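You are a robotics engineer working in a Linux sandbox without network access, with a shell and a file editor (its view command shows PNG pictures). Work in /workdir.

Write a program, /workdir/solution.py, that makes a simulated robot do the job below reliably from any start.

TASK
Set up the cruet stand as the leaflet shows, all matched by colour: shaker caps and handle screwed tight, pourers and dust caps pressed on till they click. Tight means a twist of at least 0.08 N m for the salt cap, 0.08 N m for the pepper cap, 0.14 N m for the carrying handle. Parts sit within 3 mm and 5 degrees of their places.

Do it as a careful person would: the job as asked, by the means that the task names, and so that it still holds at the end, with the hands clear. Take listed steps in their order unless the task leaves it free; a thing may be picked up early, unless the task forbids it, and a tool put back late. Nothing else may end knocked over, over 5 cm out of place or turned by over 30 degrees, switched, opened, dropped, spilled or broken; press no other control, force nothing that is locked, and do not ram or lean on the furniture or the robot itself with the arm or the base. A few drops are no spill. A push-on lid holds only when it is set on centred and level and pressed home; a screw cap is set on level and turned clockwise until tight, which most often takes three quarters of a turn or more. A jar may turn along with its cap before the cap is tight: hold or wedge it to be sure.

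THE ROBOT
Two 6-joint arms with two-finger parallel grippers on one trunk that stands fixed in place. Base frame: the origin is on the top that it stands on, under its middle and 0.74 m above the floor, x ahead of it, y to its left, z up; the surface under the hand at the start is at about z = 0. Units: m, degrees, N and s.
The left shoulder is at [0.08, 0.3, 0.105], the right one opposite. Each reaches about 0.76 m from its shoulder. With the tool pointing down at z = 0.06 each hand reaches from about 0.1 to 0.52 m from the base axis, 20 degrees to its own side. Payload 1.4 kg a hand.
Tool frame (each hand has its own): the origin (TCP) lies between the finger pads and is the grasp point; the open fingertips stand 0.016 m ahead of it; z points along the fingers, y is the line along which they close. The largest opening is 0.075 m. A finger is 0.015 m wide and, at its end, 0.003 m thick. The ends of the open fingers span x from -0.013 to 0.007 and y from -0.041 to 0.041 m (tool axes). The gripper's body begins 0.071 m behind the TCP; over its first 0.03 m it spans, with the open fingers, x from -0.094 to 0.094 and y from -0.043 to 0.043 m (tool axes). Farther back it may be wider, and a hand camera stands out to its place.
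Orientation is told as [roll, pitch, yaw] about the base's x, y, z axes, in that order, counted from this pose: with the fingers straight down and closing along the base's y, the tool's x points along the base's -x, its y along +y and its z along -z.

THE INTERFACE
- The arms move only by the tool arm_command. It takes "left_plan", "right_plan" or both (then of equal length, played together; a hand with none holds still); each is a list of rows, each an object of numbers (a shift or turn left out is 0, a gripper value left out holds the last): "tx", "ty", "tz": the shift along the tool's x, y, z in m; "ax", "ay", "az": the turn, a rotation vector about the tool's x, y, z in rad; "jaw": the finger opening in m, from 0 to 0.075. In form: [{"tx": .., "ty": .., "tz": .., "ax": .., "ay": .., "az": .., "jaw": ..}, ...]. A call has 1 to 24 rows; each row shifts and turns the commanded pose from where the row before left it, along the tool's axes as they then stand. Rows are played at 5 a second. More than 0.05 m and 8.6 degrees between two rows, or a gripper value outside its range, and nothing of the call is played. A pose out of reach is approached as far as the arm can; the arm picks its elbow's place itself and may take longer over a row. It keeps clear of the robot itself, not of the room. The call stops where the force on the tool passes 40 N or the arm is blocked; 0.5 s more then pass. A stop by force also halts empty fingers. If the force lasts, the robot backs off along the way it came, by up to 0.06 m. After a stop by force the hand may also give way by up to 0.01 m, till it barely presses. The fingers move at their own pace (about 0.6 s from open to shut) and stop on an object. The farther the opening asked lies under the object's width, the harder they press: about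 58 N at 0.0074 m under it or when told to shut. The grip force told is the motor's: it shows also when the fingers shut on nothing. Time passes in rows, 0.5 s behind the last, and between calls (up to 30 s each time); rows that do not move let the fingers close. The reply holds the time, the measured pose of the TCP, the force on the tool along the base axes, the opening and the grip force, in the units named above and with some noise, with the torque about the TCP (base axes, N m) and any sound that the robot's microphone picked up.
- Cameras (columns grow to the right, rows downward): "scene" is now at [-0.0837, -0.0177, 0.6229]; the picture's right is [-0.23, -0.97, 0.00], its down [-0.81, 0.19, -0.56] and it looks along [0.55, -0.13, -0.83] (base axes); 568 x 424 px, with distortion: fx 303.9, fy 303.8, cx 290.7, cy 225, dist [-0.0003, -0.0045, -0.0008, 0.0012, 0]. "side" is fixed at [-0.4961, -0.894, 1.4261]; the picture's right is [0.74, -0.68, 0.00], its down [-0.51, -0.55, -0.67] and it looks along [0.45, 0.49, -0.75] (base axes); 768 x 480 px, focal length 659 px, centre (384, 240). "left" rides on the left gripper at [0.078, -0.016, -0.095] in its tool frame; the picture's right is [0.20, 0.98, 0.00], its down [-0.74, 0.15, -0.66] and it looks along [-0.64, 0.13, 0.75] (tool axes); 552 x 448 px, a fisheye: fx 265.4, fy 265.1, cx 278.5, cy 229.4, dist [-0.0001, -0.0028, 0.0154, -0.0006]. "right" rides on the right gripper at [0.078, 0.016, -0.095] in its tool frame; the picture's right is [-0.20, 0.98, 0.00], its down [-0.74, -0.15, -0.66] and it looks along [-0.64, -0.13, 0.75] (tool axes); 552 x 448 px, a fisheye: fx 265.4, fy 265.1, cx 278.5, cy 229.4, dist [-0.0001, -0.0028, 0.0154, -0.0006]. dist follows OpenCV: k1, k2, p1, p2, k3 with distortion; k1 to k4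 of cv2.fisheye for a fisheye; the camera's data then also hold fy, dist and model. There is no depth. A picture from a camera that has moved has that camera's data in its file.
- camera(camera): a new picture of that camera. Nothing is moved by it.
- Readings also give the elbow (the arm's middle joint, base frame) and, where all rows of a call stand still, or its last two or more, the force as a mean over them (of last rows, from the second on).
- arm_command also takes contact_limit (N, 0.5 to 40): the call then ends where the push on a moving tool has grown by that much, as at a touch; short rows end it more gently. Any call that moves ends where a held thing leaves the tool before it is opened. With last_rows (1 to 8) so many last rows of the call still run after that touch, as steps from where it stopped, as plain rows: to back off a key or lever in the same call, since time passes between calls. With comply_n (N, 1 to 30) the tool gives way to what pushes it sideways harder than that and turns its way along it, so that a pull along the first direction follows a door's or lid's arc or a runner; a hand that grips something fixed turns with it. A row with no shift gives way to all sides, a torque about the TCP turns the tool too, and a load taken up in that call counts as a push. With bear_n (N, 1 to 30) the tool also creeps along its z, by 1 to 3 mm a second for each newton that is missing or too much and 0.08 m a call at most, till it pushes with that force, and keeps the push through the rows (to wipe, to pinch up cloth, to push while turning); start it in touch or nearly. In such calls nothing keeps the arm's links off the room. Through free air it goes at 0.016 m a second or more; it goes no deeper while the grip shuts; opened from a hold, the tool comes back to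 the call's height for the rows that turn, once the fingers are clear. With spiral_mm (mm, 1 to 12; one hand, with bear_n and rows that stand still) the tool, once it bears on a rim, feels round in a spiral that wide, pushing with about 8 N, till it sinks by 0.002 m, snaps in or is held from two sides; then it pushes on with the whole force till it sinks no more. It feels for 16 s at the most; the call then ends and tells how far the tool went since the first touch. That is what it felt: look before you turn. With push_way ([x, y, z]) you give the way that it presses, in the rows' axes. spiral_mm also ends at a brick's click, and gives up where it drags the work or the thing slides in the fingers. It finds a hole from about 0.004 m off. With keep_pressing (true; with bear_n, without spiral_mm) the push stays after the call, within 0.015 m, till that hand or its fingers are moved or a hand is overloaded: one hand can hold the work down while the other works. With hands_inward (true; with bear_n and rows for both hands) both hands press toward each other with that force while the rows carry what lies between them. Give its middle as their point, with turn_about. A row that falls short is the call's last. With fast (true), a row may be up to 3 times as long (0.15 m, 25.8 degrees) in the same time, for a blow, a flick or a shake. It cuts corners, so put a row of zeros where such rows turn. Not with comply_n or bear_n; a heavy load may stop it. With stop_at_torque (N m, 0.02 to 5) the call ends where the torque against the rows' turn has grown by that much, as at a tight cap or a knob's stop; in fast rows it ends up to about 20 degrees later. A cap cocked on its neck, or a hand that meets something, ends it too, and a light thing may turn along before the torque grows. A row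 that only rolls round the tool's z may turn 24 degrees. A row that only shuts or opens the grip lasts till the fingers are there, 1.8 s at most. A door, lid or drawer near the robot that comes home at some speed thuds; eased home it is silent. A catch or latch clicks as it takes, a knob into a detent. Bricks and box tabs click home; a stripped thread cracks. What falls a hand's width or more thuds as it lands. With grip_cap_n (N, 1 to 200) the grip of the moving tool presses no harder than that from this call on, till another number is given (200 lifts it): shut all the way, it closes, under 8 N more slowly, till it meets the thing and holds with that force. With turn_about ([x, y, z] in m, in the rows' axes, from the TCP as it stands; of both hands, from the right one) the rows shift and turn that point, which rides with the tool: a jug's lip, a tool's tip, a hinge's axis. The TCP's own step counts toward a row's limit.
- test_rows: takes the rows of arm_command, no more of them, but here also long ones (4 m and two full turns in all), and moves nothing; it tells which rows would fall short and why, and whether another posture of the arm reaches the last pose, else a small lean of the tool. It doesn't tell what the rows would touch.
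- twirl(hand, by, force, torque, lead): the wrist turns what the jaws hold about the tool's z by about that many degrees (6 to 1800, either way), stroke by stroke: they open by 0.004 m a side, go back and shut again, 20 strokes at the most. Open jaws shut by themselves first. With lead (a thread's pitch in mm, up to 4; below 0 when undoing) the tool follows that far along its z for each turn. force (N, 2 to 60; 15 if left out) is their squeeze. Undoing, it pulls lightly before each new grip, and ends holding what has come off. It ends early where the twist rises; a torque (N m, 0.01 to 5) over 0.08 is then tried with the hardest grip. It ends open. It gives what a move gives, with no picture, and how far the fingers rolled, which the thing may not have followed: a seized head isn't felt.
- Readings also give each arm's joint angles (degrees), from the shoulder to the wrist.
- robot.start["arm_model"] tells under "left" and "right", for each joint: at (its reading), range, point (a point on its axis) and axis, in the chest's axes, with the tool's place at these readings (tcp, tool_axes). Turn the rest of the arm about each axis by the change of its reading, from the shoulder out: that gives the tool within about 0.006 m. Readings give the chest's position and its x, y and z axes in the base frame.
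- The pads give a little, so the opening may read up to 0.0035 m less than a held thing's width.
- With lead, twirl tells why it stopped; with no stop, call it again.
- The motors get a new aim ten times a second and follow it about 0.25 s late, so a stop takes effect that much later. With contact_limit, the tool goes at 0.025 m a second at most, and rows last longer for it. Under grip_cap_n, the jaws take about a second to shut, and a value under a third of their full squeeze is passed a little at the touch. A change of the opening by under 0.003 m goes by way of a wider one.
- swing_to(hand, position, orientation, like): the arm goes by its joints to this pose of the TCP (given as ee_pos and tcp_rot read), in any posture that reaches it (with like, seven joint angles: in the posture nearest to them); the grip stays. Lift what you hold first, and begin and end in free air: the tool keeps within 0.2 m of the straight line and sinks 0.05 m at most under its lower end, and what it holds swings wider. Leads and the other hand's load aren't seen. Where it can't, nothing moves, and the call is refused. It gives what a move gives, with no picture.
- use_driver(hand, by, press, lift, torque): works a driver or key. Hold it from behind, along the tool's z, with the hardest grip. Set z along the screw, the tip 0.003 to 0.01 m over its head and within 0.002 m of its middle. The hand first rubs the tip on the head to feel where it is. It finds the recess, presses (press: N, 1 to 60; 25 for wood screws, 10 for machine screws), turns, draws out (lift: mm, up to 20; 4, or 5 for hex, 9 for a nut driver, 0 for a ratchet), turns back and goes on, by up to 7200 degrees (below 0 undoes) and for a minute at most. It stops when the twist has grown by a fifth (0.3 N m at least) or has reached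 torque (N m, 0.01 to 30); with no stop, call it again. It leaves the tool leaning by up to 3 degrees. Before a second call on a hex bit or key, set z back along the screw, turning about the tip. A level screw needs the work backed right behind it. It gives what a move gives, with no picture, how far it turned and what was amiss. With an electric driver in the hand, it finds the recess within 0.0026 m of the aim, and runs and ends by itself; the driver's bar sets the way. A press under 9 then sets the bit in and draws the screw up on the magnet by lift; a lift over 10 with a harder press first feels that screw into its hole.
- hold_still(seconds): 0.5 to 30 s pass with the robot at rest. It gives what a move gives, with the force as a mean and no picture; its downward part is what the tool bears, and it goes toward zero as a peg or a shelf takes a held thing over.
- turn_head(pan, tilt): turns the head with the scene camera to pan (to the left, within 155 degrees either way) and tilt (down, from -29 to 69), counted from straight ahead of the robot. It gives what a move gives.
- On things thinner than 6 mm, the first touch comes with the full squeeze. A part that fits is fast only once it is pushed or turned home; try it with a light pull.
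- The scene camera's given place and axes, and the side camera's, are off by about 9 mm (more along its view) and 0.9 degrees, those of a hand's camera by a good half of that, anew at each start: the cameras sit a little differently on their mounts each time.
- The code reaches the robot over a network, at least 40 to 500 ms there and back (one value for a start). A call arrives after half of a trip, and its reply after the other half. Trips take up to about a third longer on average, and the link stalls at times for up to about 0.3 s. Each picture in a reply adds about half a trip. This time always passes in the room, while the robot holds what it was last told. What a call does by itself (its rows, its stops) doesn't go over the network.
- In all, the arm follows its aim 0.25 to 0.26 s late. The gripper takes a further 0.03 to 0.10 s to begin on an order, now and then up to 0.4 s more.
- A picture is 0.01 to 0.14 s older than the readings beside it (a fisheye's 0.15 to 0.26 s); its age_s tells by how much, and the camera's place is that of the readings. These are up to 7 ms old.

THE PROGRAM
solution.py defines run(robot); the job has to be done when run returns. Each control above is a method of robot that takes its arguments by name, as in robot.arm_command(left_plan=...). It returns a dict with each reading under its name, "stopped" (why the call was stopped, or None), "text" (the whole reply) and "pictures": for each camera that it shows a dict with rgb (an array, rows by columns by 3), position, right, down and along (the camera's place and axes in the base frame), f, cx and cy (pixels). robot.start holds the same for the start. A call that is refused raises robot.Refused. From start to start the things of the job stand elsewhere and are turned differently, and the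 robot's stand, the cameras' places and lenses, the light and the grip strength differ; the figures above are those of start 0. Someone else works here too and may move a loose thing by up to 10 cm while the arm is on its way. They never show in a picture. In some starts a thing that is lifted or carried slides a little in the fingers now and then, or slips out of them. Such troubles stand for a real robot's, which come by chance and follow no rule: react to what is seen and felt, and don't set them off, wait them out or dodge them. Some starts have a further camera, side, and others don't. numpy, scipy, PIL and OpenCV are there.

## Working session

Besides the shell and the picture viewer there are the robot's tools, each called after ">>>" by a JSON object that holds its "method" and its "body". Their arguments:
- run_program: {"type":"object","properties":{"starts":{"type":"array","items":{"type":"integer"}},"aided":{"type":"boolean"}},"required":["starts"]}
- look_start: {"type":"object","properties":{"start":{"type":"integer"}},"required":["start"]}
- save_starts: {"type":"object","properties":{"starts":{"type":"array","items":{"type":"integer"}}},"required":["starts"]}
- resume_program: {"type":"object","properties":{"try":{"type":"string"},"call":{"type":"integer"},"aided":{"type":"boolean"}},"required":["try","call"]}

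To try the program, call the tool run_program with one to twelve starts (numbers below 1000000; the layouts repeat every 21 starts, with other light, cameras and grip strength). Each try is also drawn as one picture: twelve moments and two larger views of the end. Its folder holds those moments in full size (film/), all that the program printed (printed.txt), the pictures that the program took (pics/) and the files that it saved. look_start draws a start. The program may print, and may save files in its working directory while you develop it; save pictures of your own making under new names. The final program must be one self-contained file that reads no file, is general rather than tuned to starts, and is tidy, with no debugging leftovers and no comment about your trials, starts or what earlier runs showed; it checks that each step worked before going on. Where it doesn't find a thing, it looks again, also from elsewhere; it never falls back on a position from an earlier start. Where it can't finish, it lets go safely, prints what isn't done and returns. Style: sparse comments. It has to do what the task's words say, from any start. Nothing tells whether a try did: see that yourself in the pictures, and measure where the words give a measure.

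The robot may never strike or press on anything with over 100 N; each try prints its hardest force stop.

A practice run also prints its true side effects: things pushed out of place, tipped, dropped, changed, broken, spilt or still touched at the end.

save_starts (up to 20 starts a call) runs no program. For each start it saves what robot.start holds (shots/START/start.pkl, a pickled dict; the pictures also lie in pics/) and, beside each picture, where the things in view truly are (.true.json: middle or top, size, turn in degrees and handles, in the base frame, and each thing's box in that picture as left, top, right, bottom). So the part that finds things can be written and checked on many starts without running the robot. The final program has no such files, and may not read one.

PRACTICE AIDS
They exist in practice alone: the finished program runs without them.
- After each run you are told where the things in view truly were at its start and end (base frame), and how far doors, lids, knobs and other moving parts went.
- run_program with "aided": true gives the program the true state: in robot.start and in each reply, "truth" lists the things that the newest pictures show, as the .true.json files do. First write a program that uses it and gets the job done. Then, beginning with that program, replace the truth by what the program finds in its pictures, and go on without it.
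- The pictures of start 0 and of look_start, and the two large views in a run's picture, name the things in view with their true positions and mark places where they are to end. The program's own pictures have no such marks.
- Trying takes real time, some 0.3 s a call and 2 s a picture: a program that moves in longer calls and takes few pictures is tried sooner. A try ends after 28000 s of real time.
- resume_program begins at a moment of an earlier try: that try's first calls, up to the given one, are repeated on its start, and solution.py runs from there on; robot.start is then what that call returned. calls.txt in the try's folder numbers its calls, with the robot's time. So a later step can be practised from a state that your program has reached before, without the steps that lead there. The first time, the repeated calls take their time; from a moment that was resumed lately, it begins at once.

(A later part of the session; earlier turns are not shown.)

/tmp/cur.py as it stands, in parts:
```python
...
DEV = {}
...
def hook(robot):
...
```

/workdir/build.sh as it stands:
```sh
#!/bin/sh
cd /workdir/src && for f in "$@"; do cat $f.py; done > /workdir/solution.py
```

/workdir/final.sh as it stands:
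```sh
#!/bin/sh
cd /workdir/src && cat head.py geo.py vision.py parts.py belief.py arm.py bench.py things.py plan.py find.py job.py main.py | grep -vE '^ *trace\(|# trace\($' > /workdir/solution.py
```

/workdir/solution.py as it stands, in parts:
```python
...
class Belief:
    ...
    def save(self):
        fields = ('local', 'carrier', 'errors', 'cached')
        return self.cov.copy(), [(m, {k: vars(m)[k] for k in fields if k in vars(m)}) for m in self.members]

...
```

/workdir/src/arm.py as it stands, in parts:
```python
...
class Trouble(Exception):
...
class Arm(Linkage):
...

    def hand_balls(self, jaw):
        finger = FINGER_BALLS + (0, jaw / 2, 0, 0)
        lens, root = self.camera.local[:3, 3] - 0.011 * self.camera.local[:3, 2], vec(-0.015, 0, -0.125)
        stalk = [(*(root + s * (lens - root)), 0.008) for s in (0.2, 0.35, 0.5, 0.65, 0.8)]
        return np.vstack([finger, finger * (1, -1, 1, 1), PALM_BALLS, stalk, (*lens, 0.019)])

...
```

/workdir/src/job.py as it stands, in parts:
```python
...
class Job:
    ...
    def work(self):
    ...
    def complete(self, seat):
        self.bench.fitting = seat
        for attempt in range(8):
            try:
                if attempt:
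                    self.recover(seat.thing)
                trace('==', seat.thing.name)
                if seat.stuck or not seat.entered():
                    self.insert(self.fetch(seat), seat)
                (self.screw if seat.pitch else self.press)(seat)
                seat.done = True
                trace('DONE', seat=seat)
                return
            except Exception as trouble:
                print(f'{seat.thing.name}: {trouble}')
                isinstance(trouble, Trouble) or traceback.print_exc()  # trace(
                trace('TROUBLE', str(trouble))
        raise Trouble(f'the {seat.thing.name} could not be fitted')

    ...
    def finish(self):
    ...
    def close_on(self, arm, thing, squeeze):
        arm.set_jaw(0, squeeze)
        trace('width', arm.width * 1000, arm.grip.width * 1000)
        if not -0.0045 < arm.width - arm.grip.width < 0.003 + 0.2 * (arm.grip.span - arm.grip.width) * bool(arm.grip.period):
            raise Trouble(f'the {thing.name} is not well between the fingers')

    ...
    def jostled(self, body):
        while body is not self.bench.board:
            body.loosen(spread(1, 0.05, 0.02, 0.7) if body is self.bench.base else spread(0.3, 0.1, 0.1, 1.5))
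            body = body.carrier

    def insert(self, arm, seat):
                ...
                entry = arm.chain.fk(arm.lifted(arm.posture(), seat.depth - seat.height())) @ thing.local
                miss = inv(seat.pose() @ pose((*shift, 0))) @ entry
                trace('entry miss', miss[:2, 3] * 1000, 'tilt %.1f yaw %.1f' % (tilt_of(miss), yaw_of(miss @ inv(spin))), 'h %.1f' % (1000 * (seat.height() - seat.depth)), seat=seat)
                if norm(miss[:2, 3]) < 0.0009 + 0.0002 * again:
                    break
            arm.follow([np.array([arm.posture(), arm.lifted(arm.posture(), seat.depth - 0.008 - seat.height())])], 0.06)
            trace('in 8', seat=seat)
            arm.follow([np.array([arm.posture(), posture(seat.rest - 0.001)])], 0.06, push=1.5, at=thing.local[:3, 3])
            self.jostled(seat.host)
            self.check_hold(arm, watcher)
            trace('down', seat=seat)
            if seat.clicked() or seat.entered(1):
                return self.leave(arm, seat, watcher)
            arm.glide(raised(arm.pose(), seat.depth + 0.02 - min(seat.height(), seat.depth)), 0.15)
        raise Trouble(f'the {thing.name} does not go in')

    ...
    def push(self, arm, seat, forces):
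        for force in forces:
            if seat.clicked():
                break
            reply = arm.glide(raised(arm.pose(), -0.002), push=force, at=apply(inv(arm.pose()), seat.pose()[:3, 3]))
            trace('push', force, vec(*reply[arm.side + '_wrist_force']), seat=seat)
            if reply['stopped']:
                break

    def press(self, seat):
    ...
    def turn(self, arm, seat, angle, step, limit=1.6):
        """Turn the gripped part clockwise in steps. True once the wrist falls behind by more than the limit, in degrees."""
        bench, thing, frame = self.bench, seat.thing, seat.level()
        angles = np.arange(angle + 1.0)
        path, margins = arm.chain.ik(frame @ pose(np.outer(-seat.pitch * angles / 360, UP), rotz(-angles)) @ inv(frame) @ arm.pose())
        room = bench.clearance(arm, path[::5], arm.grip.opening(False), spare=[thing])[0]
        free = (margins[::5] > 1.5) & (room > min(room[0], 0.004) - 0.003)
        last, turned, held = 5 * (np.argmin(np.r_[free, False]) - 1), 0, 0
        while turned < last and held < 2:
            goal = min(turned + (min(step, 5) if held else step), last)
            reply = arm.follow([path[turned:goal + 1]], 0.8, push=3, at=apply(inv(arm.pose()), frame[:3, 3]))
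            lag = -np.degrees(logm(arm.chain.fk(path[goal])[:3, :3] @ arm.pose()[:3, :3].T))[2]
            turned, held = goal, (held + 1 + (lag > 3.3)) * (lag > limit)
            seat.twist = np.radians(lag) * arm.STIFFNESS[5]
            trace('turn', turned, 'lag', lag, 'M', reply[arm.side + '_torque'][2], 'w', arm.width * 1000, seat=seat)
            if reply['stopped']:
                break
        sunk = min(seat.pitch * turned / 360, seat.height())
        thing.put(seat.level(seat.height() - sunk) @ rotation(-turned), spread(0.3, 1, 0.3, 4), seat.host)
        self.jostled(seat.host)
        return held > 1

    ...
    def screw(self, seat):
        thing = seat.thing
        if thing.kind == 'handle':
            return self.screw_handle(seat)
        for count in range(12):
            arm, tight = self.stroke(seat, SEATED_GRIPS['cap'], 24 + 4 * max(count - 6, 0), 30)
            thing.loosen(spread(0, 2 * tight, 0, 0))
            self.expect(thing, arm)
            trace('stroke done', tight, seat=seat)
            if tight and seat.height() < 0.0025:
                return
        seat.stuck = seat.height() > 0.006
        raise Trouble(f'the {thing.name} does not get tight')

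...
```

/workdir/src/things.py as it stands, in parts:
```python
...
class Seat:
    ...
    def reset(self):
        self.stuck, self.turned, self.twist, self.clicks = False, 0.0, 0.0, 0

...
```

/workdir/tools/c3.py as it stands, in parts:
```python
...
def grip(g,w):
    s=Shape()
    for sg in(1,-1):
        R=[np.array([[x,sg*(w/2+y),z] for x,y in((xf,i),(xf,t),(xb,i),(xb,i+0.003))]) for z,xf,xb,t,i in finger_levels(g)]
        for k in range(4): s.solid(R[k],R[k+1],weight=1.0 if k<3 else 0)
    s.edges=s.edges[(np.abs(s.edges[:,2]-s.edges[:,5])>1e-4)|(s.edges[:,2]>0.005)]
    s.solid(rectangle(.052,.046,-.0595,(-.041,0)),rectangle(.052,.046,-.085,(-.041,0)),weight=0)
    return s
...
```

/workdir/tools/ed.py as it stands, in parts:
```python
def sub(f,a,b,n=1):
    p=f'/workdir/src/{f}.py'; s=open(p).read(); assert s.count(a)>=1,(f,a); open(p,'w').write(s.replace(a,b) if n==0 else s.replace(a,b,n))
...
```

```bash
cd /workdir && grep -B5 -A6 "left the tool\|was blocked" runs/02[15]_start*/trace.txt | cut -c1-190 | head -90; echo; grep -h -A14 " stroke " runs/025_start*/trace.txt | grep " turn " | awk '$6>1.0' | cut -c1-70 | head -70
```

```text
runs/021_start117/trace.txt-[954 2283s]       sees carrying handle [(np.float64(0.53), np.float64(0.64), np.float64(0.75))] 
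runs/021_start117/trace.txt-[954 2283s] reach miss [ 4.  -1.9  3.3] 
runs/021_start117/trace.txt-[956 2287s]       guess carrying handle 0.46 
runs/021_start117/trace.txt-[956 2287s]       sees carrying handle [(np.float64(0.49), np.float64(0.62), np.float64(0.77))] 
runs/021_start117/trace.txt-[956 2287s] reach miss [1.5 0.4 1.4] 
runs/021_start117/trace.txt:[957 2294s]    TEXT stopped in row 1 (left hand): the held thing left the tool; the commanded pose is now the measured one  
runs/021_start117/trace.txt-[957 2294s] width 7.4 6.0 
runs/021_start117/trace.txt-[959 2297s] turn 2 lag 1.2 M 0.2 w 7.4 | est [-0.4  0.2  1.2] t0.3 y111.5 true [0. 0. 0.] t0 y30
runs/021_start117/trace.txt-[960 2299s] turn 4 lag 1.5 M 0.1 w 7.4 | est [-0.4  0.2  1.2] t0.3 y111.5 true [0. 0. 0.] t0 y28
runs/021_start117/trace.txt-[961 2301s] turn 6 lag 1.3 M 0.2 w 7.4 | est [-0.4  0.2  1.2] t0.3 y111.5 true [0. 0. 0.] t0 y26
runs/021_start117/trace.txt-[962 2303s] turn 8 lag 1.5 M 0.2 w 7.4 | est [-0.4  0.2  1.2] t0.3 y111.5 true [0. 0. 0.] t0 y25
runs/021_start117/trace.txt-[963 2305s] turn 10 lag 1.2 M 0.1 w 7.4 | est [-0.4  0.2  1.2] t0.3 y111.5 true [0. 0. 0.] t0 y22
--
runs/021_start123/trace.txt-[960 1916s]       sees carrying handle [(np.float64(0.38), np.float64(0.53), np.float64(0.7))] 
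runs/021_start123/trace.txt-[960 1916s] reach miss [ 5.3 -1.1  4.4] 
runs/021_start123/trace.txt-[962 1920s]       guess carrying handle 0.40 
runs/021_start123/trace.txt-[962 1920s]       sees carrying handle [(np.float64(0.42), np.float64(0.52), np.float64(0.73))] 
runs/021_start123/trace.txt-[962 1920s] reach miss [-1.9 -0.9 -0.3] 
runs/021_start123/trace.txt:[963 1926s]    TEXT stopped in row 1 (left hand): the held thing left the tool; the commanded pose is now the measured one  
runs/021_start123/trace.txt-[963 1926s] width 7.7 6.0 
runs/021_start123/trace.txt-[965 1928s] turn 2 lag 0.8 M 0.2 w 7.7 | est [-0.2  0.2  0.3] t0.2 y116.2 true [0. 0. 0.] t0 y33
runs/021_start123/trace.txt-[966 1930s] turn 4 lag 0.9 M 0.2 w 7.7 | est [-0.2  0.2  0.3] t0.2 y116.2 true [0. 0. 0.] t0 y32
runs/021_start123/trace.txt-[967 1931s] turn 6 lag 0.9 M 0.2 w 7.7 | est [-0.2  0.2  0.3] t0.2 y116.2 true [0. 0. 0.] t0 y30
runs/021_start123/trace.txt-[968 1933s] turn 8 lag 0.7 M 0.2 w 7.7 | est [-0.2  0.2  0.3] t0.2 y116.2 true [0. 0. 0.] t0 y28
runs/021_start123/trace.txt-[969 1934s] turn 10 lag 1.0 M 0.1 w 7.7 | est [-0.2  0.2  0.3] t0.2 y116.2 true [0. 0. 0.] t0 y26
--
runs/021_start124/trace.txt-[716 1323s] reach miss [ 5.  -0.4  1.6] 
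runs/021_start124/trace.txt-[718 1326s]       guess carrying handle 0.54 
runs/021_start124/trace.txt-[718 1326s]       sees carrying handle [(np.float64(0.57), np.float64(0.64), np.float64(0.69))] 
runs/021_start124/trace.txt-[718 1326s] reach miss [ 2.  -1.8 -0.1] 
runs/021_start124/trace.txt-[719 1328s] width 7.0 7.8 
runs/021_start124/trace.txt:[720 1331s]    TEXT stopped in row 6 (left hand): the arm was blocked; the commanded pose is now the measured one  
runs/021_start124/trace.txt-[721 1331s]       guess carrying handle 0.48 
runs/021_start124/trace.txt-[721 1331s]       guess carrying handle 0.53 
runs/021_start124/trace.txt-[721 1331s]       guess carrying handle 0.44 
runs/021_start124/trace.txt-[721 1331s]       guess carrying handle 0.45 
runs/021_start124/trace.txt-[721 1331s]       sees carrying handle [(np.float64(0.57), np.float64(0.62), np.float64(0.36))] 
runs/021_start124/trace.txt-[721 1331s]    hold changed [3.  0.2 2.5] 1.9 
runs/021_start124/trace.txt-[721 1331s] TROUBLE the left arm finds no free way 
runs/021_start124/trace.txt:[723 1335s]    TEXT stopped in row 6 (left hand): the arm was blocked; the commanded pose is now the measured one  
runs/021_start124/trace.txt-[725 1335s]       guess carrying handle 0.59 
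runs/021_start124/trace.txt-[725 1335s]       guess carrying handle 0.59 
runs/021_start124/trace.txt-[725 1335s]       guess carrying handle 0.52 
runs/021_start124/trace.txt-[725 1335s]       guess carrying handle 0.53 
runs/021_start124/trace.txt-[725 1335s]       guess carrying handle 0.35 
runs/021_start124/trace.txt-[725 1335s]       guess carrying handle 0.36 
--
runs/021_start124/trace.txt-[755 1410s] reach miss [3.7 1.2 0.6] 
runs/021_start124/trace.txt-[757 1414s]       guess carrying handle 0.50 
runs/021_start124/trace.txt-[757 1414s]       sees carrying handle [(np.float64(0.52), np.float64(0.59), np.float64(0.71))] 
runs/021_start124/trace.txt-[757 1414s] reach miss [ 1.5  0.4 -0.1] 
runs/021_start124/trace.txt-[758 1417s] width 7.0 7.8 
runs/021_start124/trace.txt:[759 1419s]    TEXT stopped in row 6 (left hand): the arm was blocked; the commanded pose is now the measured one  
runs/021_start124/trace.txt-[760 1419s]       guess carrying handle 0.60 
runs/021_start124/trace.txt-[760 1419s]       guess carrying handle 0.60 
runs/021_start124/trace.txt-[760 1419s]       guess carrying handle 0.42 
runs/021_start124/trace.txt-[760 1419s]       guess carrying handle 0.45 
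runs/021_start124/trace.txt-[760 1419s]       sees carrying handle [(np.float64(0.63), np.float64(0.63), np.float64(0.36))] 
runs/021_start124/trace.txt-[760 1419s]    hold changed [-0.1  0.7  0.3] 1.0 

[287 524s] turn 120 lag 1.9 M 0.4 w 34.0 | est [-0.1  0.3  1.5] t0.1 y
[288 525s] turn 125 lag 3.4 M 0.6 w 34.0 | est [-0.1  0.3  1.5] t0.1 y
[449 818s] turn 30 lag 1.5 M 0.2 w 34.0 | est [-0.4 -0.1  1. ] t0.3 y-
[450 821s] turn 60 lag 2.8 M 0.5 w 34.0 | est [-0.4 -0.1  1. ] t0.3 y-
[451 822s] turn 65 lag 3.3 M 0.6 w 34.0 | est [-0.4 -0.1  1. ] t0.3 y-
[794 1392s] turn 90 lag 1.1 M 0.2 w 7.2 | est [ 0.2 -0.3  4.4] t0.2 y5
[998 1800s] turn 90 lag 1.1 M 0.1 w 7.2 | est [0.2 0.  1.7] t0.1 y71.9
[1048 1903s] turn 90 lag 1.3 M 0.2 w 7.2 | est [ 0.2 -0.2  0.9] t0.2 y
[264 462s] turn 120 lag 1.3 M 0.2 w 34.0 | est [-0.1  0.   1.5] t0.3 y
[265 464s] turn 150 lag 2.2 M 0.4 w 34.2 | est [-0.1  0.   1.5] t0.3 y
[266 465s] turn 155 lag 2.5 M 0.4 w 34.0 | est [-0.1  0.   1.5] t0.3 y
[420 729s] turn 90 lag 1.1 M 0.2 w 34.0 | est [-0.1 -0.2  1.1] t0.3 y1
[421 732s] turn 120 lag 1.5 M 0.3 w 34.2 | est [-0.1 -0.2  1.1] t0.3 y
[422 734s] turn 150 lag 3.0 M 0.6 w 34.2 | est [-0.1 -0.2  1.1] t0.3 y
[433 754s] turn 30 lag 1.6 M 0.3 w 34.0 | est [-0.1 -0.2  0.3] t0.3 y1
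[434 756s] turn 60 lag 3.3 M 0.6 w 34.0 | est [-0.1 -0.2  0.3] t0.3 y1
[435 757s] turn 65 lag 2.4 M 0.4 w 34.3 | est [-0.1 -0.2  0.3] t0.3 y1
[812 1378s] turn 90 lag 1.1 M 0.1 w 7.3 | est [-0.1  0.2  4.8] t0.2 y1
[1096 1936s] turn 4 lag 1.2 M 0.3 w 7.4 | est [-0.3  0.   1. ] t0.5 y1
[1097 1937s] turn 6 lag 1.5 M 0.3 w 7.4 | est [-0.3  0.   1. ] t0.5 y1
[1098 1938s] turn 8 lag 1.3 M 0.4 w 7.4 | est [-0.3  0.   1. ] t0.5 y1
[1099 1940s] turn 10 lag 1.5 M 0.3 w 7.4 | est [-0.3  0.   1. ] t0.5 y
[277 504s] turn 90 lag 1.6 M 0.2 w 34.3 | est [-0.4  0.   0.8] t0.5 y-
[278 506s] turn 120 lag 2.1 M 0.3 w 34.0 | est [-0.4  0.   0.8] t0.5 y
[279 507s] turn 125 lag 2.4 M 0.4 w 33.8 | est [-0.4  0.   0.8] t0.5 y
[453 815s] turn 30 lag 1.1 M 0.2 w 34.3 | est [-0.5  0.3  0.8] t0.2 y-
[454 817s] turn 60 lag 2.6 M 0.4 w 34.0 | est [-0.5  0.3  0.8] t0.2 y-
[455 819s] turn 65 lag 2.1 M 0.4 w 34.0 | est [-0.5  0.3  0.8] t0.2 y-
[837 1462s] turn 100 lag 1.4 M 0.1 w 7.4 | est [-0.  0.  3.] t0.3 y148
[937 1680s] turn 60 lag 1.1 M 0.1 w 7.4 | est [-0.   0.   1.9] t0.3 y-
[998 1809s] turn 8 lag 1.1 M 0.1 w 7.4 | est [ 0.2 -0.   2.2] t0.1 y-9
[1029 1863s] turn 100 lag 1.1 M 0.2 w 7.1 | est [ 0.1 -0.1  0.7] t0.3 
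[1042 1891s] turn 2 lag 1.6 M 0.4 w 6.9 | est [ 0.2 -0.   1.3] t0.2 y-
[1043 1892s] turn 4 lag 2.6 M 0.8 w 6.9 | est [ 0.2 -0.   1.3] t0.2 y-
[1044 1894s] turn 6 lag 3.9 M 1.3 w 7.1 | est [ 0.2 -0.   1.3] t0.2 y-
[266 510s] turn 150 lag 1.7 M 0.5 w 34.3 | est [-0.3  0.1  2.2] t0.1 y
[281 536s] turn 30 lag 2.4 M 0.4 w 34.3 | est [-0.4  0.1  0.8] t0.2 y7
[282 538s] turn 35 lag 1.9 M 0.3 w 34.1 | est [-0.4  0.1  0.8] t0.2 y7
[415 796s] turn 90 lag 1.4 M 0.3 w 34.3 | est [-0.2 -0.3  1.1] t0.4 y-
[416 799s] turn 120 lag 2.0 M 0.4 w 34.3 | est [-0.2 -0.3  1.1] t0.4 y
[417 800s] turn 125 lag 1.3 M 0.2 w 34.1 | est [-0.2 -0.3  1.1] t0.4 y
[1074 2079s] turn 4 lag 1.2 M 0.9 w 9.1 | est [ 0.3 -0.2  1.2] t0.2 y9
[1075 2080s] turn 6 lag 1.5 M 1.1 w 10.1 | est [ 0.3 -0.2  1.2] t0.2 y
[1076 2082s] turn 8 lag 1.5 M 0.9 w 11.5 | est [ 0.3 -0.2  1.2] t0.2 y
[1077 2084s] turn 10 lag 1.6 M 0.9 w 13.0 | est [ 0.3 -0.2  1.2] t0.2 
[254 489s] turn 90 lag 1.7 M 0.2 w 34.2 | est [-0.3  0.2  1.5] t0.3 y-
[255 490s] turn 95 lag 2.1 M 0.3 w 34.2 | est [-0.3  0.2  1.5] t0.3 y-
[402 774s] turn 60 lag 1.2 M 0.2 w 34.0 | est [-0.2 -0.1  1.3] t0.3 y1
[403 776s] turn 90 lag 3.9 M 0.7 w 33.8 | est [-0.2 -0.1  1.3] t0.3 y1
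[1018 1976s] turn 2 lag 1.7 M 0.4 w 7.0 | est [0.1 0.2 0.6] t0.3 y40.3
[1019 1977s] turn 4 lag 1.8 M 0.4 w 7.0 | est [0.1 0.2 0.6] t0.3 y40.3
[1020 1979s] turn 6 lag 1.8 M 0.4 w 7.0 | est [0.1 0.2 0.6] t0.3 y40.3
[1021 1980s] turn 8 lag 1.8 M 0.4 w 7.0 | est [0.1 0.2 0.6] t0.3 y40.3
[1022 1982s] turn 10 lag 1.7 M 0.4 w 7.2 | est [0.1 0.2 0.6] t0.3 y40.
[1023 1983s] turn 12 lag 2.0 M 0.4 w 7.2 | est [0.1 0.2 0.6] t0.3 y40.
[1024 1985s] turn 14 lag 3.3 M 0.8 w 7.2 | est [0.1 0.2 0.6] t0.3 y40.
[1025 1986s] turn 16 lag 4.7 M 1.2 w 7.6 | est [0.1 0.2 0.6] t0.3 y40.
[258 447s] turn 150 lag 2.1 M 0.6 w 33.9 | est [-0.2  0.3  1.7] t0.2 y
[397 699s] turn 120 lag 1.2 M 0.2 w 34.3 | est [-0.1 -0.2  1.8] t0.2 y
[398 701s] turn 150 lag 2.8 M 0.5 w 34.0 | est [-0.1 -0.2  1.8] t0.2 y
[399 702s] turn 155 lag 2.1 M 0.4 w 34.2 | est [-0.1 -0.2  1.8] t0.2 y
[740 1265s] turn 90 lag 1.2 M 0.2 w 7.0 | est [-0.3 -0.1  3.6] t0.5 y-
[757 1301s] turn 90 lag 1.1 M 0.2 w 7.0 | est [-0.2  0.1  4.4] t0.3 y-
[773 1334s] turn 90 lag 1.4 M 0.1 w 7.3 | est [-0.3 -0.   3.6] t0.4 y1
[790 1368s] turn 90 lag 1.2 M 0.1 w 7.2 | est [-0.2 -0.   3.7] t0.3 y8
[806 1402s] turn 90 lag 1.2 M 0.2 w 7.2 | est [0.1 0.2 2.6] t0.1 y-12.
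[823 1437s] turn 90 lag 1.2 M 0.2 w 7.2 | est [-0.2  0.1  2.8] t0.3 y-
[839 1470s] turn 90 lag 1.2 M 0.2 w 7.2 | est [-0.1  0.3  2.5] t0.2 y-
[872 1540s] turn 90 lag 1.1 M 0.2 w 7.0 | est [-0.1  0.1  2.5] t0.3 y1
[889 1573s] turn 90 lag 1.2 M 0.1 w 7.0 | est [-0.4 -0.2  2.3] t0.4 y-
```

```bash
cd /workdir && cat tools/e 2>/dev/null | head -20; ls e; ./e <<'E'
sub('arm.py', """    def hand_balls(self, jaw):
""", """    def gripping(self):
        return self.width > self.grip.width - 0.0045

    def hand_balls(self, jaw):
""")
sub('job.py', "        if not -0.0045 < arm.width - arm.grip.width < 0.003 + 0.2 * (arm.grip.span - arm.grip.width) * bool(arm.grip.period):",
    "        if not arm.gripping() or arm.width - arm.grip.width > 0.003 + 0.2 * (arm.grip.span - arm.grip.width) * bool(arm.grip.period):")
sub('job.py', """            goal = min(turned + (min(step, 5) if held else step), last)
""", """            step = min(step, 5) if held else step
            goal = min(turned + step, last)
""")
sub('job.py', """            seat.twist = np.radians(lag) * arm.STIFFNESS[5]
""", "")
sub('job.py', """            if reply['stopped']:
                break
        sunk =""", """            if reply['stopped'] or not arm.gripping():
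                held = 0
                break
            seat.twist = np.radians(lag) * arm.STIFFNESS[5]
        sunk =""")
sub('job.py', """        self.jostled(seat.host)
        return held > 1
""", """        self.jostled(seat.host)
        if not arm.gripping():
            seat.slips += 1
            raise Trouble(f'the fingers have slid off the {thing.name}')
        return held > 1
""")
sub('job.py', "24 + 4 * max(count - 6, 0), 30)", "24 + 4 * max(count - 6, seat.slips), 3 if seat.slips else 30)")
sub('job.py', "        for attempt in range(8):\n            try:\n                if attempt:", "        for attempt in range(10):\n            try:\n                if attempt:")
sub('things.py', "self.stuck, self.turned, self.twist, self.clicks = False, 0.0, 0.0, 0", "self.stuck, self.turned, self.twist, self.clicks, self.slips = False, 0.0, 0.0, 0, 0")
E
diff -r old/src_024 src
cat > src/x8.py <<'E'


def run(robot):
    cv2.setNumThreads(1)
    robot = hook(robot)
    job = Job(robot)
    DEV['job'] = job
    turn, strokes = Job.turn, {}

    def overrun(self, arm, seat, angle, step, limit=1.6):
        strokes[seat] = strokes.get(seat, 0) + 1
        forced = seat.thing.kind == 'cap' and not seat.slips and strokes[seat] < 9
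        return turn(self, arm, seat, angle, step, 99 if forced else limit)
    Job.turn = overrun
    try:
        job.work()
    except Exception as trouble:
        print(trouble)
        traceback.print_exc()
    job.finish()
    robot.save()
E
./build.sh geo vision parts belief arm bench things plan find job dev x8 && python3 -c "import ast;ast.parse(open('solution.py').read())"
```

```text
#!/bin/sh
cd /workdir/tools; { echo "from ed import *"; cat; } | python3 -
ls: cannot access 'e': No such file or directory
bash: ./e: No such file or directory
```

```bash
cd /workdir && cat tools/ed.py && tools/e <<'E'
sub('arm.py', """    def hand_balls(self, jaw):
""", """    def gripping(self):
        return self.width > self.grip.width - 0.0045

    def hand_balls(self, jaw):
""")
sub('job.py', "        if not -0.0045 < arm.width - arm.grip.width < 0.003 + 0.2 * (arm.grip.span - arm.grip.width) * bool(arm.grip.period):",
    "        if not arm.gripping() or arm.width - arm.grip.width > 0.003 + 0.2 * (arm.grip.span - arm.grip.width) * bool(arm.grip.period):")
sub('job.py', """            goal = min(turned + (min(step, 5) if held else step), last)
""", """            step = min(step, 5) if held else step
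            goal = min(turned + step, last)
""")
sub('job.py', """            seat.twist = np.radians(lag) * arm.STIFFNESS[5]
""", "")
sub('job.py', """            if reply['stopped']:
                break
        sunk =""", """            if reply['stopped'] or not arm.gripping():
                held = 0
                break
            seat.twist = np.radians(lag) * arm.STIFFNESS[5]
        sunk =""")
sub('job.py', """        self.jostled(seat.host)
        return held > 1
""", """        self.jostled(seat.host)
        if not arm.gripping():
            seat.slips += 1
            raise Trouble(f'the fingers have slid off the {thing.name}')
        return held > 1
""")
sub('job.py', "24 + 4 * max(count - 6, 0), 30)", "24 + 4 * max(count - 6, seat.slips), 3 if seat.slips else 30)")
sub('job.py', "        for attempt in range(8):\n            try:\n                if attempt:", "        for attempt in range(10):\n            try:\n                if attempt:")
sub('things.py', "self.stuck, self.turned, self.twist, self.clicks = False, 0.0, 0.0, 0", "self.stuck, self.turned, self.twist, self.clicks, self.slips = False, 0.0, 0.0, 0, 0")
E
diff -r old/src_024 src; ./build.sh geo vision parts belief arm bench things plan find job dev x8 && python3 -c "import ast;ast.parse(open('solution.py').read())" && echo built
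```

```text
def sub(f,a,b,n=1):
    p=f'/workdir/src/{f}.py'; s=open(p).read(); assert s.count(a)>=1,(f,a); open(p,'w').write(s.replace(a,b) if n==0 else s.replace(a,b,n))
def cut(f,a,b,new):
    p=f'/workdir/src/{f}.py'; s=open(p).read(); i=s.index(a); j=s.index(b,i); open(p,'w').write(s[:i]+new+s[j:])
Only in src: x8.py
builtTraceback (most recent call last):
  File "<stdin>", line 2, in <module>
  File "/workdir/tools/ed.py", line 2, in sub
    p=f'/workdir/src/{f}.py'; s=open(p).read(); assert s.count(a)>=1,(f,a); open(p,'w').write(s.replace(a,b) if n==0 else s.replace(a,b,n))
                                ~~~~^^^
FileNotFoundError: [Errno 2] No such file or directory: '/workdir/src/arm.py.py'
```

```bash
cd /workdir && tools/e <<'E'
sub('arm', """    def hand_balls(self, jaw):
""", """    def gripping(self):
        return self.width > self.grip.width - 0.0045

    def hand_balls(self, jaw):
""")
sub('job', "        if not -0.0045 < arm.width - arm.grip.width < 0.003 + 0.2 * (arm.grip.span - arm.grip.width) * bool(arm.grip.period):",
    "        if not arm.gripping() or arm.width - arm.grip.width > 0.003 + 0.2 * (arm.grip.span - arm.grip.width) * bool(arm.grip.period):")
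sub('job', """            goal = min(turned + (min(step, 5) if held else step), last)
""", """            step = min(step, 5) if held else step
            goal = min(turned + step, last)
""")
sub('job', """            seat.twist = np.radians(lag) * arm.STIFFNESS[5]
""", "")
sub('job', """            if reply['stopped']:
                break
        sunk =""", """            if reply['stopped'] or not arm.gripping():
                held = 0
                break
            seat.twist = np.radians(lag) * arm.STIFFNESS[5]
        sunk =""")
sub('job', """        self.jostled(seat.host)
        return held > 1
""", """        self.jostled(seat.host)
        if not arm.gripping():
            seat.slips += 1
            raise Trouble(f'the fingers have slid off the {thing.name}')
        return held > 1
""")
sub('job', "24 + 4 * max(count - 6, 0), 30)", "24 + 4 * max(count - 6, seat.slips), 3 if seat.slips else 30)")
sub('job', "        for attempt in range(8):\n            try:\n                if attempt:", "        for attempt in range(10):\n            try:\n                if attempt:")
sub('things', "self.stuck, self.turned, self.twist, self.clicks = False, 0.0, 0.0, 0", "self.stuck, self.turned, self.twist, self.clicks, self.slips = False, 0.0, 0.0, 0, 0")
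E
diff -r old/src_024 src; ./build.sh geo vision parts belief arm bench things plan find job dev x8 && python3 -c "import ast;ast.parse(open('solution.py').read())" && echo built; sed -n 1,48p src/things.py
```

```text
diff -r old/src_024/arm.py src/arm.py
45a46,48
>     def gripping(self):
>         return self.width > self.grip.width - 0.0045
> 
diff -r old/src_024/job.py src/job.py
50c50
<         for attempt in range(8):
---
>         for attempt in range(10):
160c160
<         if not -0.0045 < arm.width - arm.grip.width < 0.003 + 0.2 * (arm.grip.span - arm.grip.width) * bool(arm.grip.period):
---
>         if not arm.gripping() or arm.width - arm.grip.width > 0.003 + 0.2 * (arm.grip.span - arm.grip.width) * bool(arm.grip.period):
352c352,353
<             goal = min(turned + (min(step, 5) if held else step), last)
---
>             step = min(step, 5) if held else step
>             goal = min(turned + step, last)
356d356
<             seat.twist = np.radians(lag) * arm.STIFFNESS[5]
358c358,359
<             if reply['stopped']:
---
>             if reply['stopped'] or not arm.gripping():
>                 held = 0
359a361
>             seat.twist = np.radians(lag) * arm.STIFFNESS[5]
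362a365,367
>         if not arm.gripping():
>             seat.slips += 1
>             raise Trouble(f'the fingers have slid off the {thing.name}')
379c384
<             arm, tight = self.stroke(seat, SEATED_GRIPS['cap'], 24 + 4 * max(count - 6, 0), 30)
---
>             arm, tight = self.stroke(seat, SEATED_GRIPS['cap'], 24 + 4 * max(count - 6, seat.slips), 3 if seat.slips else 30)
diff -r old/src_024/things.py src/things.py
80c80
<         self.stuck, self.turned, self.twist, self.clicks = False, 0.0, 0.0, 0
---
>         self.stuck, self.turned, self.twist, self.clicks, self.slips = False, 0.0, 0.0, 0, 0
Only in src: x8.py
built


# ---- The parts, the ways to hold them and their seats

class Grip:
    """The part's axis, at a height, runs between the pads so far ahead of the TCP; the hand leans from that axis.
    Flats repeat with a period and square up when gripped. In mm and degrees."""

    def __init__(self, height, lean, cost, width, period=0, ahead=13, span=None, spare=19):
        self.lean, self.cost, self.period = lean, cost, period
        self.height, self.width, self.ahead, self.span, self.spare = vec(height, width, ahead, span or width, spare) / 1000

    def tools(self, azimuths):
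        return tool_pose(self.height * UP, np.asarray(azimuths, float), self.lean) @ pose(-self.ahead * UP)

    def azimuths(self):
        return np.arange(0, 360, self.period or 15)

    def opening(self, wide=True):
        return min(self.span + self.spare * (1 if wide else 0.7), Arm.OPEN)


def grips(heights, leans, best, *rest, cost=0.0, **options):
    return [Grip(h, lean, cost + 0.3 * k + abs(lean - best) / 50, *rest, **options) for k, h in enumerate(heights) for lean in leans]


def askew(height, *rest, **options):
    """For parts that lie; where there is little room, with the fingers less widely open."""
    return grips((height,), ASKEW, 90, *rest, cost=2, **options) + grips((height,), ASKEW[:-2], 90, *rest, cost=7, spare=9, **options)


STEEP = (-40, -30, -15, 0, 10, 20, 30, 40, 50)
ASKEW = (-135, -125, -110, -90, -70, -55, 60, 75, 90, 110, 125, 135, 150, -150, 180)
KINDS = {
    'shaker': (shaker_shape, grips((28, 34), STEEP, 10, 38, 90) + askew(30, 38, 90, 5), 1.0, 40),
    'cruet': (cruet_shape, grips((55, 66), STEEP, 10, 46, 90) + askew(55, 46, 90, 5), 1.5, 45),
    'cap': (cap_shape, grips((6, 8), STEEP, 10, 35) + askew(8, 35, ahead=12), 0.1, 25),
    'pourer': (pourer_shape, grips((21, 23), STEEP, 10, 26) + askew(20, 26, ahead=11)
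               + grips((35,), ASKEW[:-3], 90, 10.7, cost=6), 0.1, 25),
    'dust cap': (dust_cap_shape, grips((8, 11), STEEP, 10, 15) + askew(11, 15), 0.0, 20),
    'handle': (handle_shape, grips((100, 85), (60, 70, 80, 90), 70, 7.8, ahead=9)
               + grips((100, 80, 65, 50), (70, 80, 90, -90), 70, 7.8, cost=1)
               + grips((176,), range(-30, 71, 10), 30, 6, 180, 0, 52, cost=1)
               + grips((125, 35), (70, 90, 110, -90), 90, 7.8, cost=5), 0.8, 50)}

SEATED_GRIPS = {'cap': grips((6,), (0, 10, 20, 30), 10, 35), 'pourer': grips((35,), STEEP, 10, 10.7, span=26),
                'handle': grips((105, 95), (70, 80), 75, 7.8, ahead=5, span=14)}
RING_GRIPS = grips((176,), (20, 30, 40, 50, 60), 30, 6, 180, -4, 52)
```

>>> {"method": "run_program", "body": {"starts": [273,278,299,302,308,311], "aided": true}}

```text
start 273: the program ran to its end; ended at 2017 s after 1109 calls; force stops 0; side effects: none; picture: runs/030_start273/film.png
truly, at the start (base frame, m): oil cruet middle [0.49, 0.109, 0.071], turned 72.0 degrees; vinegar cruet middle [0.438, -0.201, 0.071], turned 30.0 degrees; salt shaker middle [0.361, 0.124, 0.047], turned -57.0 degrees; pepper shaker middle [0.396, -0.271, 0.047], turned 63.0 degrees; oil pourer middle [0.484, 0.285, 0.039], turned -79.0 degrees; oil dust cap middle [0.313, 0.208, 0.023], turned 167.0 degrees; vinegar pourer middle [0.484, -0.353, 0.039], turned -62.0 degrees; vinegar dust cap middle [0.324, -0.286, 0.023], turned 16.0 degrees; salt cap middle [0.225, 0.16, 0.02], turned -128.0 degrees; pepper cap middle [0.244, -0.252, 0.02], turned -33.0 degrees; carrying handle middle [0.244, -0.463, 0.113], turned -2.0 degrees; cruet base middle [0.407, -0.038, 0.032], turned -90.0 degrees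; cruet board middle [0.367, -0.038, 0.019], turned -90.0 degrees; red striped towel middle [0.355, 0.582, 0.019], its own corners [[0.329, 0.669, 0.013], [0.264, 0.549, 0.001], [0.342, 0.473, 0.002], [0.528, 0.622, 0.002]], 31% lying open; cruet leaflet middle [0.661, -0.004, 0.133], turned -91.0 degrees
truly, at the end (base frame, m): oil cruet middle [0.444, 0.021, 0.081], turned 89.0 degrees; vinegar cruet middle [0.443, -0.095, 0.081], turned 0.0 degrees; salt shaker middle [0.368, 0.021, 0.057], turned -4.0 degrees; pepper shaker middle [0.367, -0.095, 0.057], turned -4.0 degrees; oil pourer middle [0.444, 0.021, 0.153], turned -120.0 degrees; oil dust cap middle [0.444, 0.021, 0.177], turned 152.0 degrees; vinegar pourer middle [0.443, -0.095, 0.153], turned -36.0 degrees; vinegar dust cap middle [0.443, -0.095, 0.177], turned 38.0 degrees; salt cap middle [0.368, 0.021, 0.087], turned 73.0 degrees; pepper cap middle [0.367, -0.095, 0.087], turned 139.0 degrees; carrying handle middle [0.408, -0.037, 0.141], turned 37.0 degrees; red striped towel middle [0.355, 0.582, 0.019], its own corners [[0.329, 0.669, 0.013], [0.264, 0.549, 0.001], [0.342, 0.473, 0.002], [0.528, 0.622, 0.002]], 31% lying open; green napkin middle [0.099, 0.633, 0.02], its own corners [[0.121, 0.618, 0.001], [0.083, 0.513, 0.001], [0.146, 0.593, 0.011], [0.082, 0.777, 0.001]], 18% lying open
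The cruet stand is set up. Twists felt: salt cap 0.39 N m, pepper cap 0.41 N m, carrying handle 0.74 N m.

start 278: the program ran to its end; ended at 2111 s after 1130 calls; force stops 0; side effects: none; picture: runs/030_start278/film.png
truly, at the start (base frame, m): oil cruet middle [0.475, 0.121, 0.071], turned 58.0 degrees; vinegar cruet middle [0.472, -0.258, 0.071], turned 19.0 degrees; salt shaker middle [0.327, 0.183, 0.047], turned -22.0 degrees; pepper shaker middle [0.348, -0.184, 0.047], turned 126.0 degrees; oil pourer middle [0.401, 0.286, 0.039], turned 6.0 degrees; oil dust cap middle [0.309, 0.291, 0.023], turned -179.0 degrees; vinegar pourer middle [0.395, -0.274, 0.039], turned -170.0 degrees; vinegar dust cap middle [0.298, -0.323, 0.023], turned 101.0 degrees; salt cap middle [0.181, 0.093, 0.008], turned 25.0 degrees; pepper cap middle [0.264, -0.242, 0.02], turned -64.0 degrees; carrying handle middle [0.156, -0.421, 0.101], turned -130.0 degrees; cruet base middle [0.407, -0.038, 0.032], turned -90.0 degrees; cruet board middle [0.367, -0.038, 0.019], turned -90.0 degrees; red striped towel middle [0.355, 0.582, 0.019], its own corners [[0.329, 0.669, 0.013], [0.264, 0.549, 0.001], [0.342, 0.473, 0.002], [0.528, 0.622, 0.002]], 31% lying open; cruet leaflet middle [0.657, -0.038, 0.133], turned -90.0 degrees
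truly, at the end (base frame, m): oil cruet middle [0.444, 0.021, 0.081], turned 89.0 degrees; vinegar cruet middle [0.442, -0.095, 0.081], turned 0.0 degrees; salt shaker middle [0.368, 0.021, 0.057], turned -4.0 degrees; pepper shaker middle [0.367, -0.095, 0.057], turned 86.0 degrees; oil pourer middle [0.444, 0.021, 0.153], turned -20.0 degrees; oil dust cap middle [0.444, 0.021, 0.177], turned 143.0 degrees; vinegar pourer middle [0.442, -0.095, 0.153], turned -149.0 degrees; vinegar dust cap middle [0.442, -0.095, 0.177], turned 142.0 degrees; salt cap middle [0.368, 0.021, 0.087], turned 159.0 degrees; pepper cap middle [0.367, -0.095, 0.087], turned 111.0 degrees; carrying handle middle [0.407, -0.037, 0.141], turned -67.0 degrees; red striped towel middle [0.355, 0.582, 0.019], its own corners [[0.329, 0.669, 0.013], [0.264, 0.549, 0.001], [0.342, 0.473, 0.002], [0.528, 0.622, 0.002]], 31% lying open; green napkin middle [0.099, 0.633, 0.02], its own corners [[0.121, 0.618, 0.001], [0.083, 0.513, 0.001], [0.146, 0.593, 0.011], [0.082, 0.777, 0.001]], 18% lying open
The cruet stand is set up. Twists felt: salt cap 0.60 N m, pepper cap 0.58 N m, carrying handle 0.62 N m.

start 299: the program ran to its end; ended at 2034 s after 1133 calls; force stops 0; side effects: none; picture: runs/030_start299/film.png
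truly, at the start (base frame, m): oil cruet middle [0.475, 0.121, 0.071], turned 58.0 degrees; vinegar cruet middle [0.472, -0.258, 0.071], turned 19.0 degrees; salt shaker middle [0.327, 0.183, 0.047], turned -22.0 degrees; pepper shaker middle [0.348, -0.184, 0.047], turned 126.0 degrees; oil pourer middle [0.401, 0.286, 0.039], turned 6.0 degrees; oil dust cap middle [0.309, 0.291, 0.023], turned -179.0 degrees; vinegar pourer middle [0.395, -0.274, 0.039], turned -170.0 degrees; vinegar dust cap middle [0.298, -0.323, 0.023], turned 101.0 degrees; salt cap middle [0.181, 0.093, 0.008], turned 25.0 degrees; pepper cap middle [0.264, -0.242, 0.02], turned -64.0 degrees; carrying handle middle [0.156, -0.421, 0.101], turned -130.0 degrees; cruet base middle [0.407, -0.038, 0.032], turned -90.0 degrees; cruet board middle [0.367, -0.038, 0.019], turned -90.0 degrees; red striped towel middle [0.355, 0.582, 0.019], its own corners [[0.329, 0.669, 0.013], [0.264, 0.549, 0.001], [0.342, 0.473, 0.002], [0.528, 0.622, 0.002]], 31% lying open; cruet leaflet middle [0.657, -0.038, 0.133], turned -90.0 degrees
truly, at the end (base frame, m): oil cruet middle [0.446, 0.022, 0.081], turned 88.0 degrees; vinegar cruet middle [0.443, -0.094, 0.081], turned -2.0 degrees; salt shaker middle [0.37, 0.023, 0.057], turned -5.0 degrees; pepper shaker middle [0.367, -0.093, 0.057], turned 85.0 degrees; oil pourer middle [0.446, 0.022, 0.153], turned -28.0 degrees; oil dust cap middle [0.446, 0.022, 0.177], turned 141.0 degrees; vinegar pourer middle [0.443, -0.094, 0.153], turned -149.0 degrees; vinegar dust cap middle [0.443, -0.094, 0.177], turned 144.0 degrees; salt cap middle [0.37, 0.023, 0.087], turned -179.0 degrees; pepper cap middle [0.367, -0.093, 0.087], turned 113.0 degrees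; carrying handle middle [0.409, -0.036, 0.141], turned -78.0 degrees; red striped towel middle [0.355, 0.582, 0.019], its own corners [[0.329, 0.669, 0.013], [0.264, 0.549, 0.001], [0.342, 0.473, 0.002], [0.528, 0.622, 0.002]], 31% lying open; green napkin middle [0.099, 0.633, 0.02], its own corners [[0.121, 0.618, 0.001], [0.083, 0.513, 0.001], [0.146, 0.593, 0.011], [0.082, 0.777, 0.001]], 18% lying open
salt cap: the fingers have slid off the salt cap
The cruet stand is set up. Twists felt: salt cap 0.36 N m, pepper cap 0.43 N m, carrying handle 0.67 N m.

start 302: the program ran to its end; ended at 2382 s after 1168 calls; force stops 0; side effects: none; picture: runs/030_start302/film.png
truly, at the start (base frame, m): oil cruet middle [0.408, 0.147, 0.071], turned -136.0 degrees; vinegar cruet middle [0.435, -0.273, 0.071], turned -29.0 degrees; salt shaker middle [0.332, 0.178, 0.047], turned 56.0 degrees; pepper shaker middle [0.329, -0.219, 0.047], turned 99.0 degrees; oil pourer middle [0.49, 0.197, 0.039], turned -67.0 degrees; oil dust cap middle [0.307, 0.232, 0.023], turned -90.0 degrees; vinegar pourer middle [0.405, -0.411, 0.039], turned -100.0 degrees; vinegar dust cap middle [0.285, -0.35, 0.023], turned -57.0 degrees; salt cap middle [0.261, 0.164, 0.02], turned 0.0 degrees; pepper cap middle [0.252, -0.264, 0.02], turned -17.0 degrees; carrying handle middle [0.196, -0.476, 0.101], turned 108.0 degrees; cruet base middle [0.407, -0.038, 0.032], turned -90.0 degrees; cruet board middle [0.367, -0.038, 0.019], turned -90.0 degrees; red striped towel middle [0.355, 0.582, 0.019], its own corners [[0.329, 0.669, 0.013], [0.264, 0.549, 0.001], [0.342, 0.473, 0.002], [0.528, 0.622, 0.002]], 31% lying open; cruet leaflet middle [0.657, -0.038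, 0.133], turned -90.0 degrees
truly, at the end (base frame, m): oil cruet middle [0.443, 0.02, 0.081], turned -90.0 degrees; vinegar cruet middle [0.442, -0.096, 0.081], turned -1.0 degrees; salt shaker middle [0.367, 0.021, 0.057], turned 86.0 degrees; pepper shaker middle [0.366, -0.095, 0.057], turned 86.0 degrees; oil pourer middle [0.443, 0.02, 0.153], turned -80.0 degrees; oil dust cap middle [0.443, 0.02, 0.177], turned -121.0 degrees; vinegar pourer middle [0.442, -0.096, 0.153], turned -58.0 degrees; vinegar dust cap middle [0.442, -0.096, 0.177], turned -1.0 degrees; salt cap middle [0.367, 0.021, 0.087], turned -156.0 degrees; pepper cap middle [0.366, -0.095, 0.087], turned 165.0 degrees; carrying handle middle [0.407, -0.037, 0.141], turned -135.0 degrees; red striped towel middle [0.355, 0.582, 0.019], its own corners [[0.329, 0.669, 0.013], [0.264, 0.549, 0.001], [0.342, 0.473, 0.002], [0.528, 0.622, 0.002]], 31% lying open; green napkin middle [0.099, 0.633, 0.02], its own corners [[0.121, 0.618, 0.001], [0.083, 0.513, 0.001], [0.146, 0.593, 0.011], [0.082, 0.777, 0.001]], 18% lying open
The cruet stand is set up. Twists felt: salt cap 0.50 N m, pepper cap 0.35 N m, carrying handle 0.69 N m.

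start 308: the program ran to its end; ended at 2259 s after 1206 calls; force stops 0; side effects: none; picture: runs/030_start308/film.png
truly, at the start (base frame, m): oil cruet middle [0.419, 0.154, 0.071], turned 110.0 degrees; vinegar cruet middle [0.485, -0.202, 0.071], turned -179.0 degrees; salt shaker middle [0.347, 0.202, 0.047], turned -90.0 degrees; pepper shaker middle [0.37, -0.164, 0.047], turned 44.0 degrees; oil pourer middle [0.427, 0.255, 0.039], turned -77.0 degrees; oil dust cap middle [0.302, 0.266, 0.023], turned 117.0 degrees; vinegar pourer middle [0.439, -0.31, 0.039], turned 9.0 degrees; vinegar dust cap middle [0.329, -0.328, 0.023], turned 160.0 degrees; salt cap middle [0.182, 0.175, 0.008], turned 149.0 degrees; pepper cap middle [0.241, -0.121, 0.02], turned -122.0 degrees; carrying handle middle [0.192, -0.348, 0.101], turned 47.0 degrees; cruet base middle [0.407, 0.012, 0.032], turned -90.0 degrees; cruet board middle [0.367, 0.012, 0.019], turned -90.0 degrees; red striped towel middle [0.355, 0.632, 0.019], its own corners [[0.329, 0.719, 0.013], [0.264, 0.599, 0.001], [0.342, 0.523, 0.002], [0.528, 0.672, 0.002]], 31% lying open; cruet leaflet middle [0.657, 0.012, 0.133], turned -90.0 degrees
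truly, at the end (base frame, m): oil cruet middle [0.435, 0.358, 0.035], turned 163.0 degrees; vinegar cruet middle [0.442, -0.046, 0.081], turned 180.0 degrees; salt shaker middle [0.368, 0.07, 0.057], turned 176.0 degrees; pepper shaker middle [0.367, -0.046, 0.057], turned -4.0 degrees; oil pourer middle [0.369, 0.389, 0.035], turned 64.0 degrees; oil dust cap middle [0.302, 0.266, 0.023], turned 117.0 degrees; vinegar pourer middle [0.439, -0.31, 0.039], turned 9.0 degrees; vinegar dust cap middle [0.329, -0.328, 0.023], turned 160.0 degrees; salt cap middle [0.368, 0.07, 0.087], turned -122.0 degrees; pepper cap middle [0.367, -0.046, 0.087], turned 27.0 degrees; carrying handle middle [0.192, -0.348, 0.101], turned 47.0 degrees; red striped towel middle [0.355, 0.632, 0.019], its own corners [[0.329, 0.719, 0.013], [0.264, 0.599, 0.001], [0.342, 0.523, 0.002], [0.528, 0.672, 0.002]], 31% lying open; green napkin middle [0.099, 0.683, 0.02], its own corners [[0.121, 0.668, 0.001], [0.083, 0.563, 0.001], [0.146, 0.643, 0.011], [0.082, 0.827, 0.001]], 18% lying open
oil pourer: the oil pourer does not go home
oil pourer: the oil cruet is not seen where it should be
the oil pourer has slipped in the fingers
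oil pourer: the oil pourer or its seat has not been found
oil pourer: the oil pourer or its seat has not been found
oil pourer: the oil pourer or its seat has not been found
oil pourer: the oil pourer does not go home
oil pourer: the oil pourer or its seat has not been found
oil pourer: the oil pourer does not go home
oil pourer: the oil pourer does not go home
oil pourer: the oil cruet is not seen where it should be
the oil pourer could not be fitted
Traceback (most recent call last):
  File "solution.py", line 2385, in run
    job.work()
    ~~~~~~~~^^
  File "solution.py", line 1862, in work
    self.complete(seat)
    ~~~~~~~~~~~~~^^^^^^
  File "solution.py", line 1893, in complete
    raise Trouble(f'the {seat.thing.name} could not be fitted')
<run_path>.Trouble: the oil pourer could not be fitted
Not done: oil pourer, vinegar pourer, oil dust cap, vinegar dust cap, carrying handle

start 311: the program ran to its end; ended at 1984 s after 1099 calls; force stops 0; side effects: none; picture: runs/030_start311/film.png
truly, at the start (base frame, m): oil cruet middle [0.418, 0.256, 0.071], turned 99.0 degrees; vinegar cruet middle [0.457, -0.102, 0.071], turned 163.0 degrees; salt shaker middle [0.386, 0.325, 0.047], turned -62.0 degrees; pepper shaker middle [0.379, -0.047, 0.047], turned -76.0 degrees; oil pourer middle [0.488, 0.38, 0.039], turned 132.0 degrees; oil dust cap middle [0.325, 0.349, 0.023], turned 135.0 degrees; vinegar pourer middle [0.427, -0.173, 0.041], turned -90.0 degrees; vinegar dust cap middle [0.31, -0.188, 0.023], turned 136.0 degrees; salt cap middle [0.277, 0.307, 0.02], turned -59.0 degrees; pepper cap middle [0.173, -0.098, 0.008], turned 159.0 degrees; carrying handle middle [0.162, -0.211, 0.101], turned 174.0 degrees; cruet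 board middle [0.367, 0.112, 0.019], turned -90.0 degrees; cruet base middle [0.407, 0.112, 0.032], turned -90.0 degrees; cruet leaflet middle [0.661, 0.112, 0.133], turned -89.0 degrees; red striped towel middle [0.355, 0.732, 0.019], its own corners [[0.329, 0.819, 0.013], [0.264, 0.699, 0.001], [0.342, 0.623, 0.002], [0.528, 0.772, 0.002]], 31% lying open
truly, at the end (base frame, m): oil cruet middle [0.443, 0.171, 0.081], turned 89.0 degrees; vinegar cruet middle [0.442, 0.055, 0.081], turned 179.0 degrees; salt shaker middle [0.367, 0.172, 0.057], turned -4.0 degrees; pepper shaker middle [0.366, 0.056, 0.057], turned -4.0 degrees; oil pourer middle [0.443, 0.171, 0.153], turned 103.0 degrees; oil dust cap middle [0.443, 0.171, 0.177], turned 110.0 degrees; vinegar pourer middle [0.442, 0.055, 0.153], turned -31.0 degrees; vinegar dust cap middle [0.442, 0.055, 0.177], turned 171.0 degrees; salt cap middle [0.367, 0.172, 0.087], turned 116.0 degrees; pepper cap middle [0.366, 0.056, 0.087], turned 65.0 degrees; carrying handle middle [0.407, 0.113, 0.141], turned -141.0 degrees; cruet base middle [0.407, 0.113, 0.032], turned -90.0 degrees; cruet board middle [0.367, 0.112, 0.019], turned -90.0 degrees
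pepper cap: the pepper cap is not seen where it should be
The cruet stand is set up. Twists felt: salt cap 0.68 N m, pepper cap 0.37 N m, carrying handle 0.56 N m.
```

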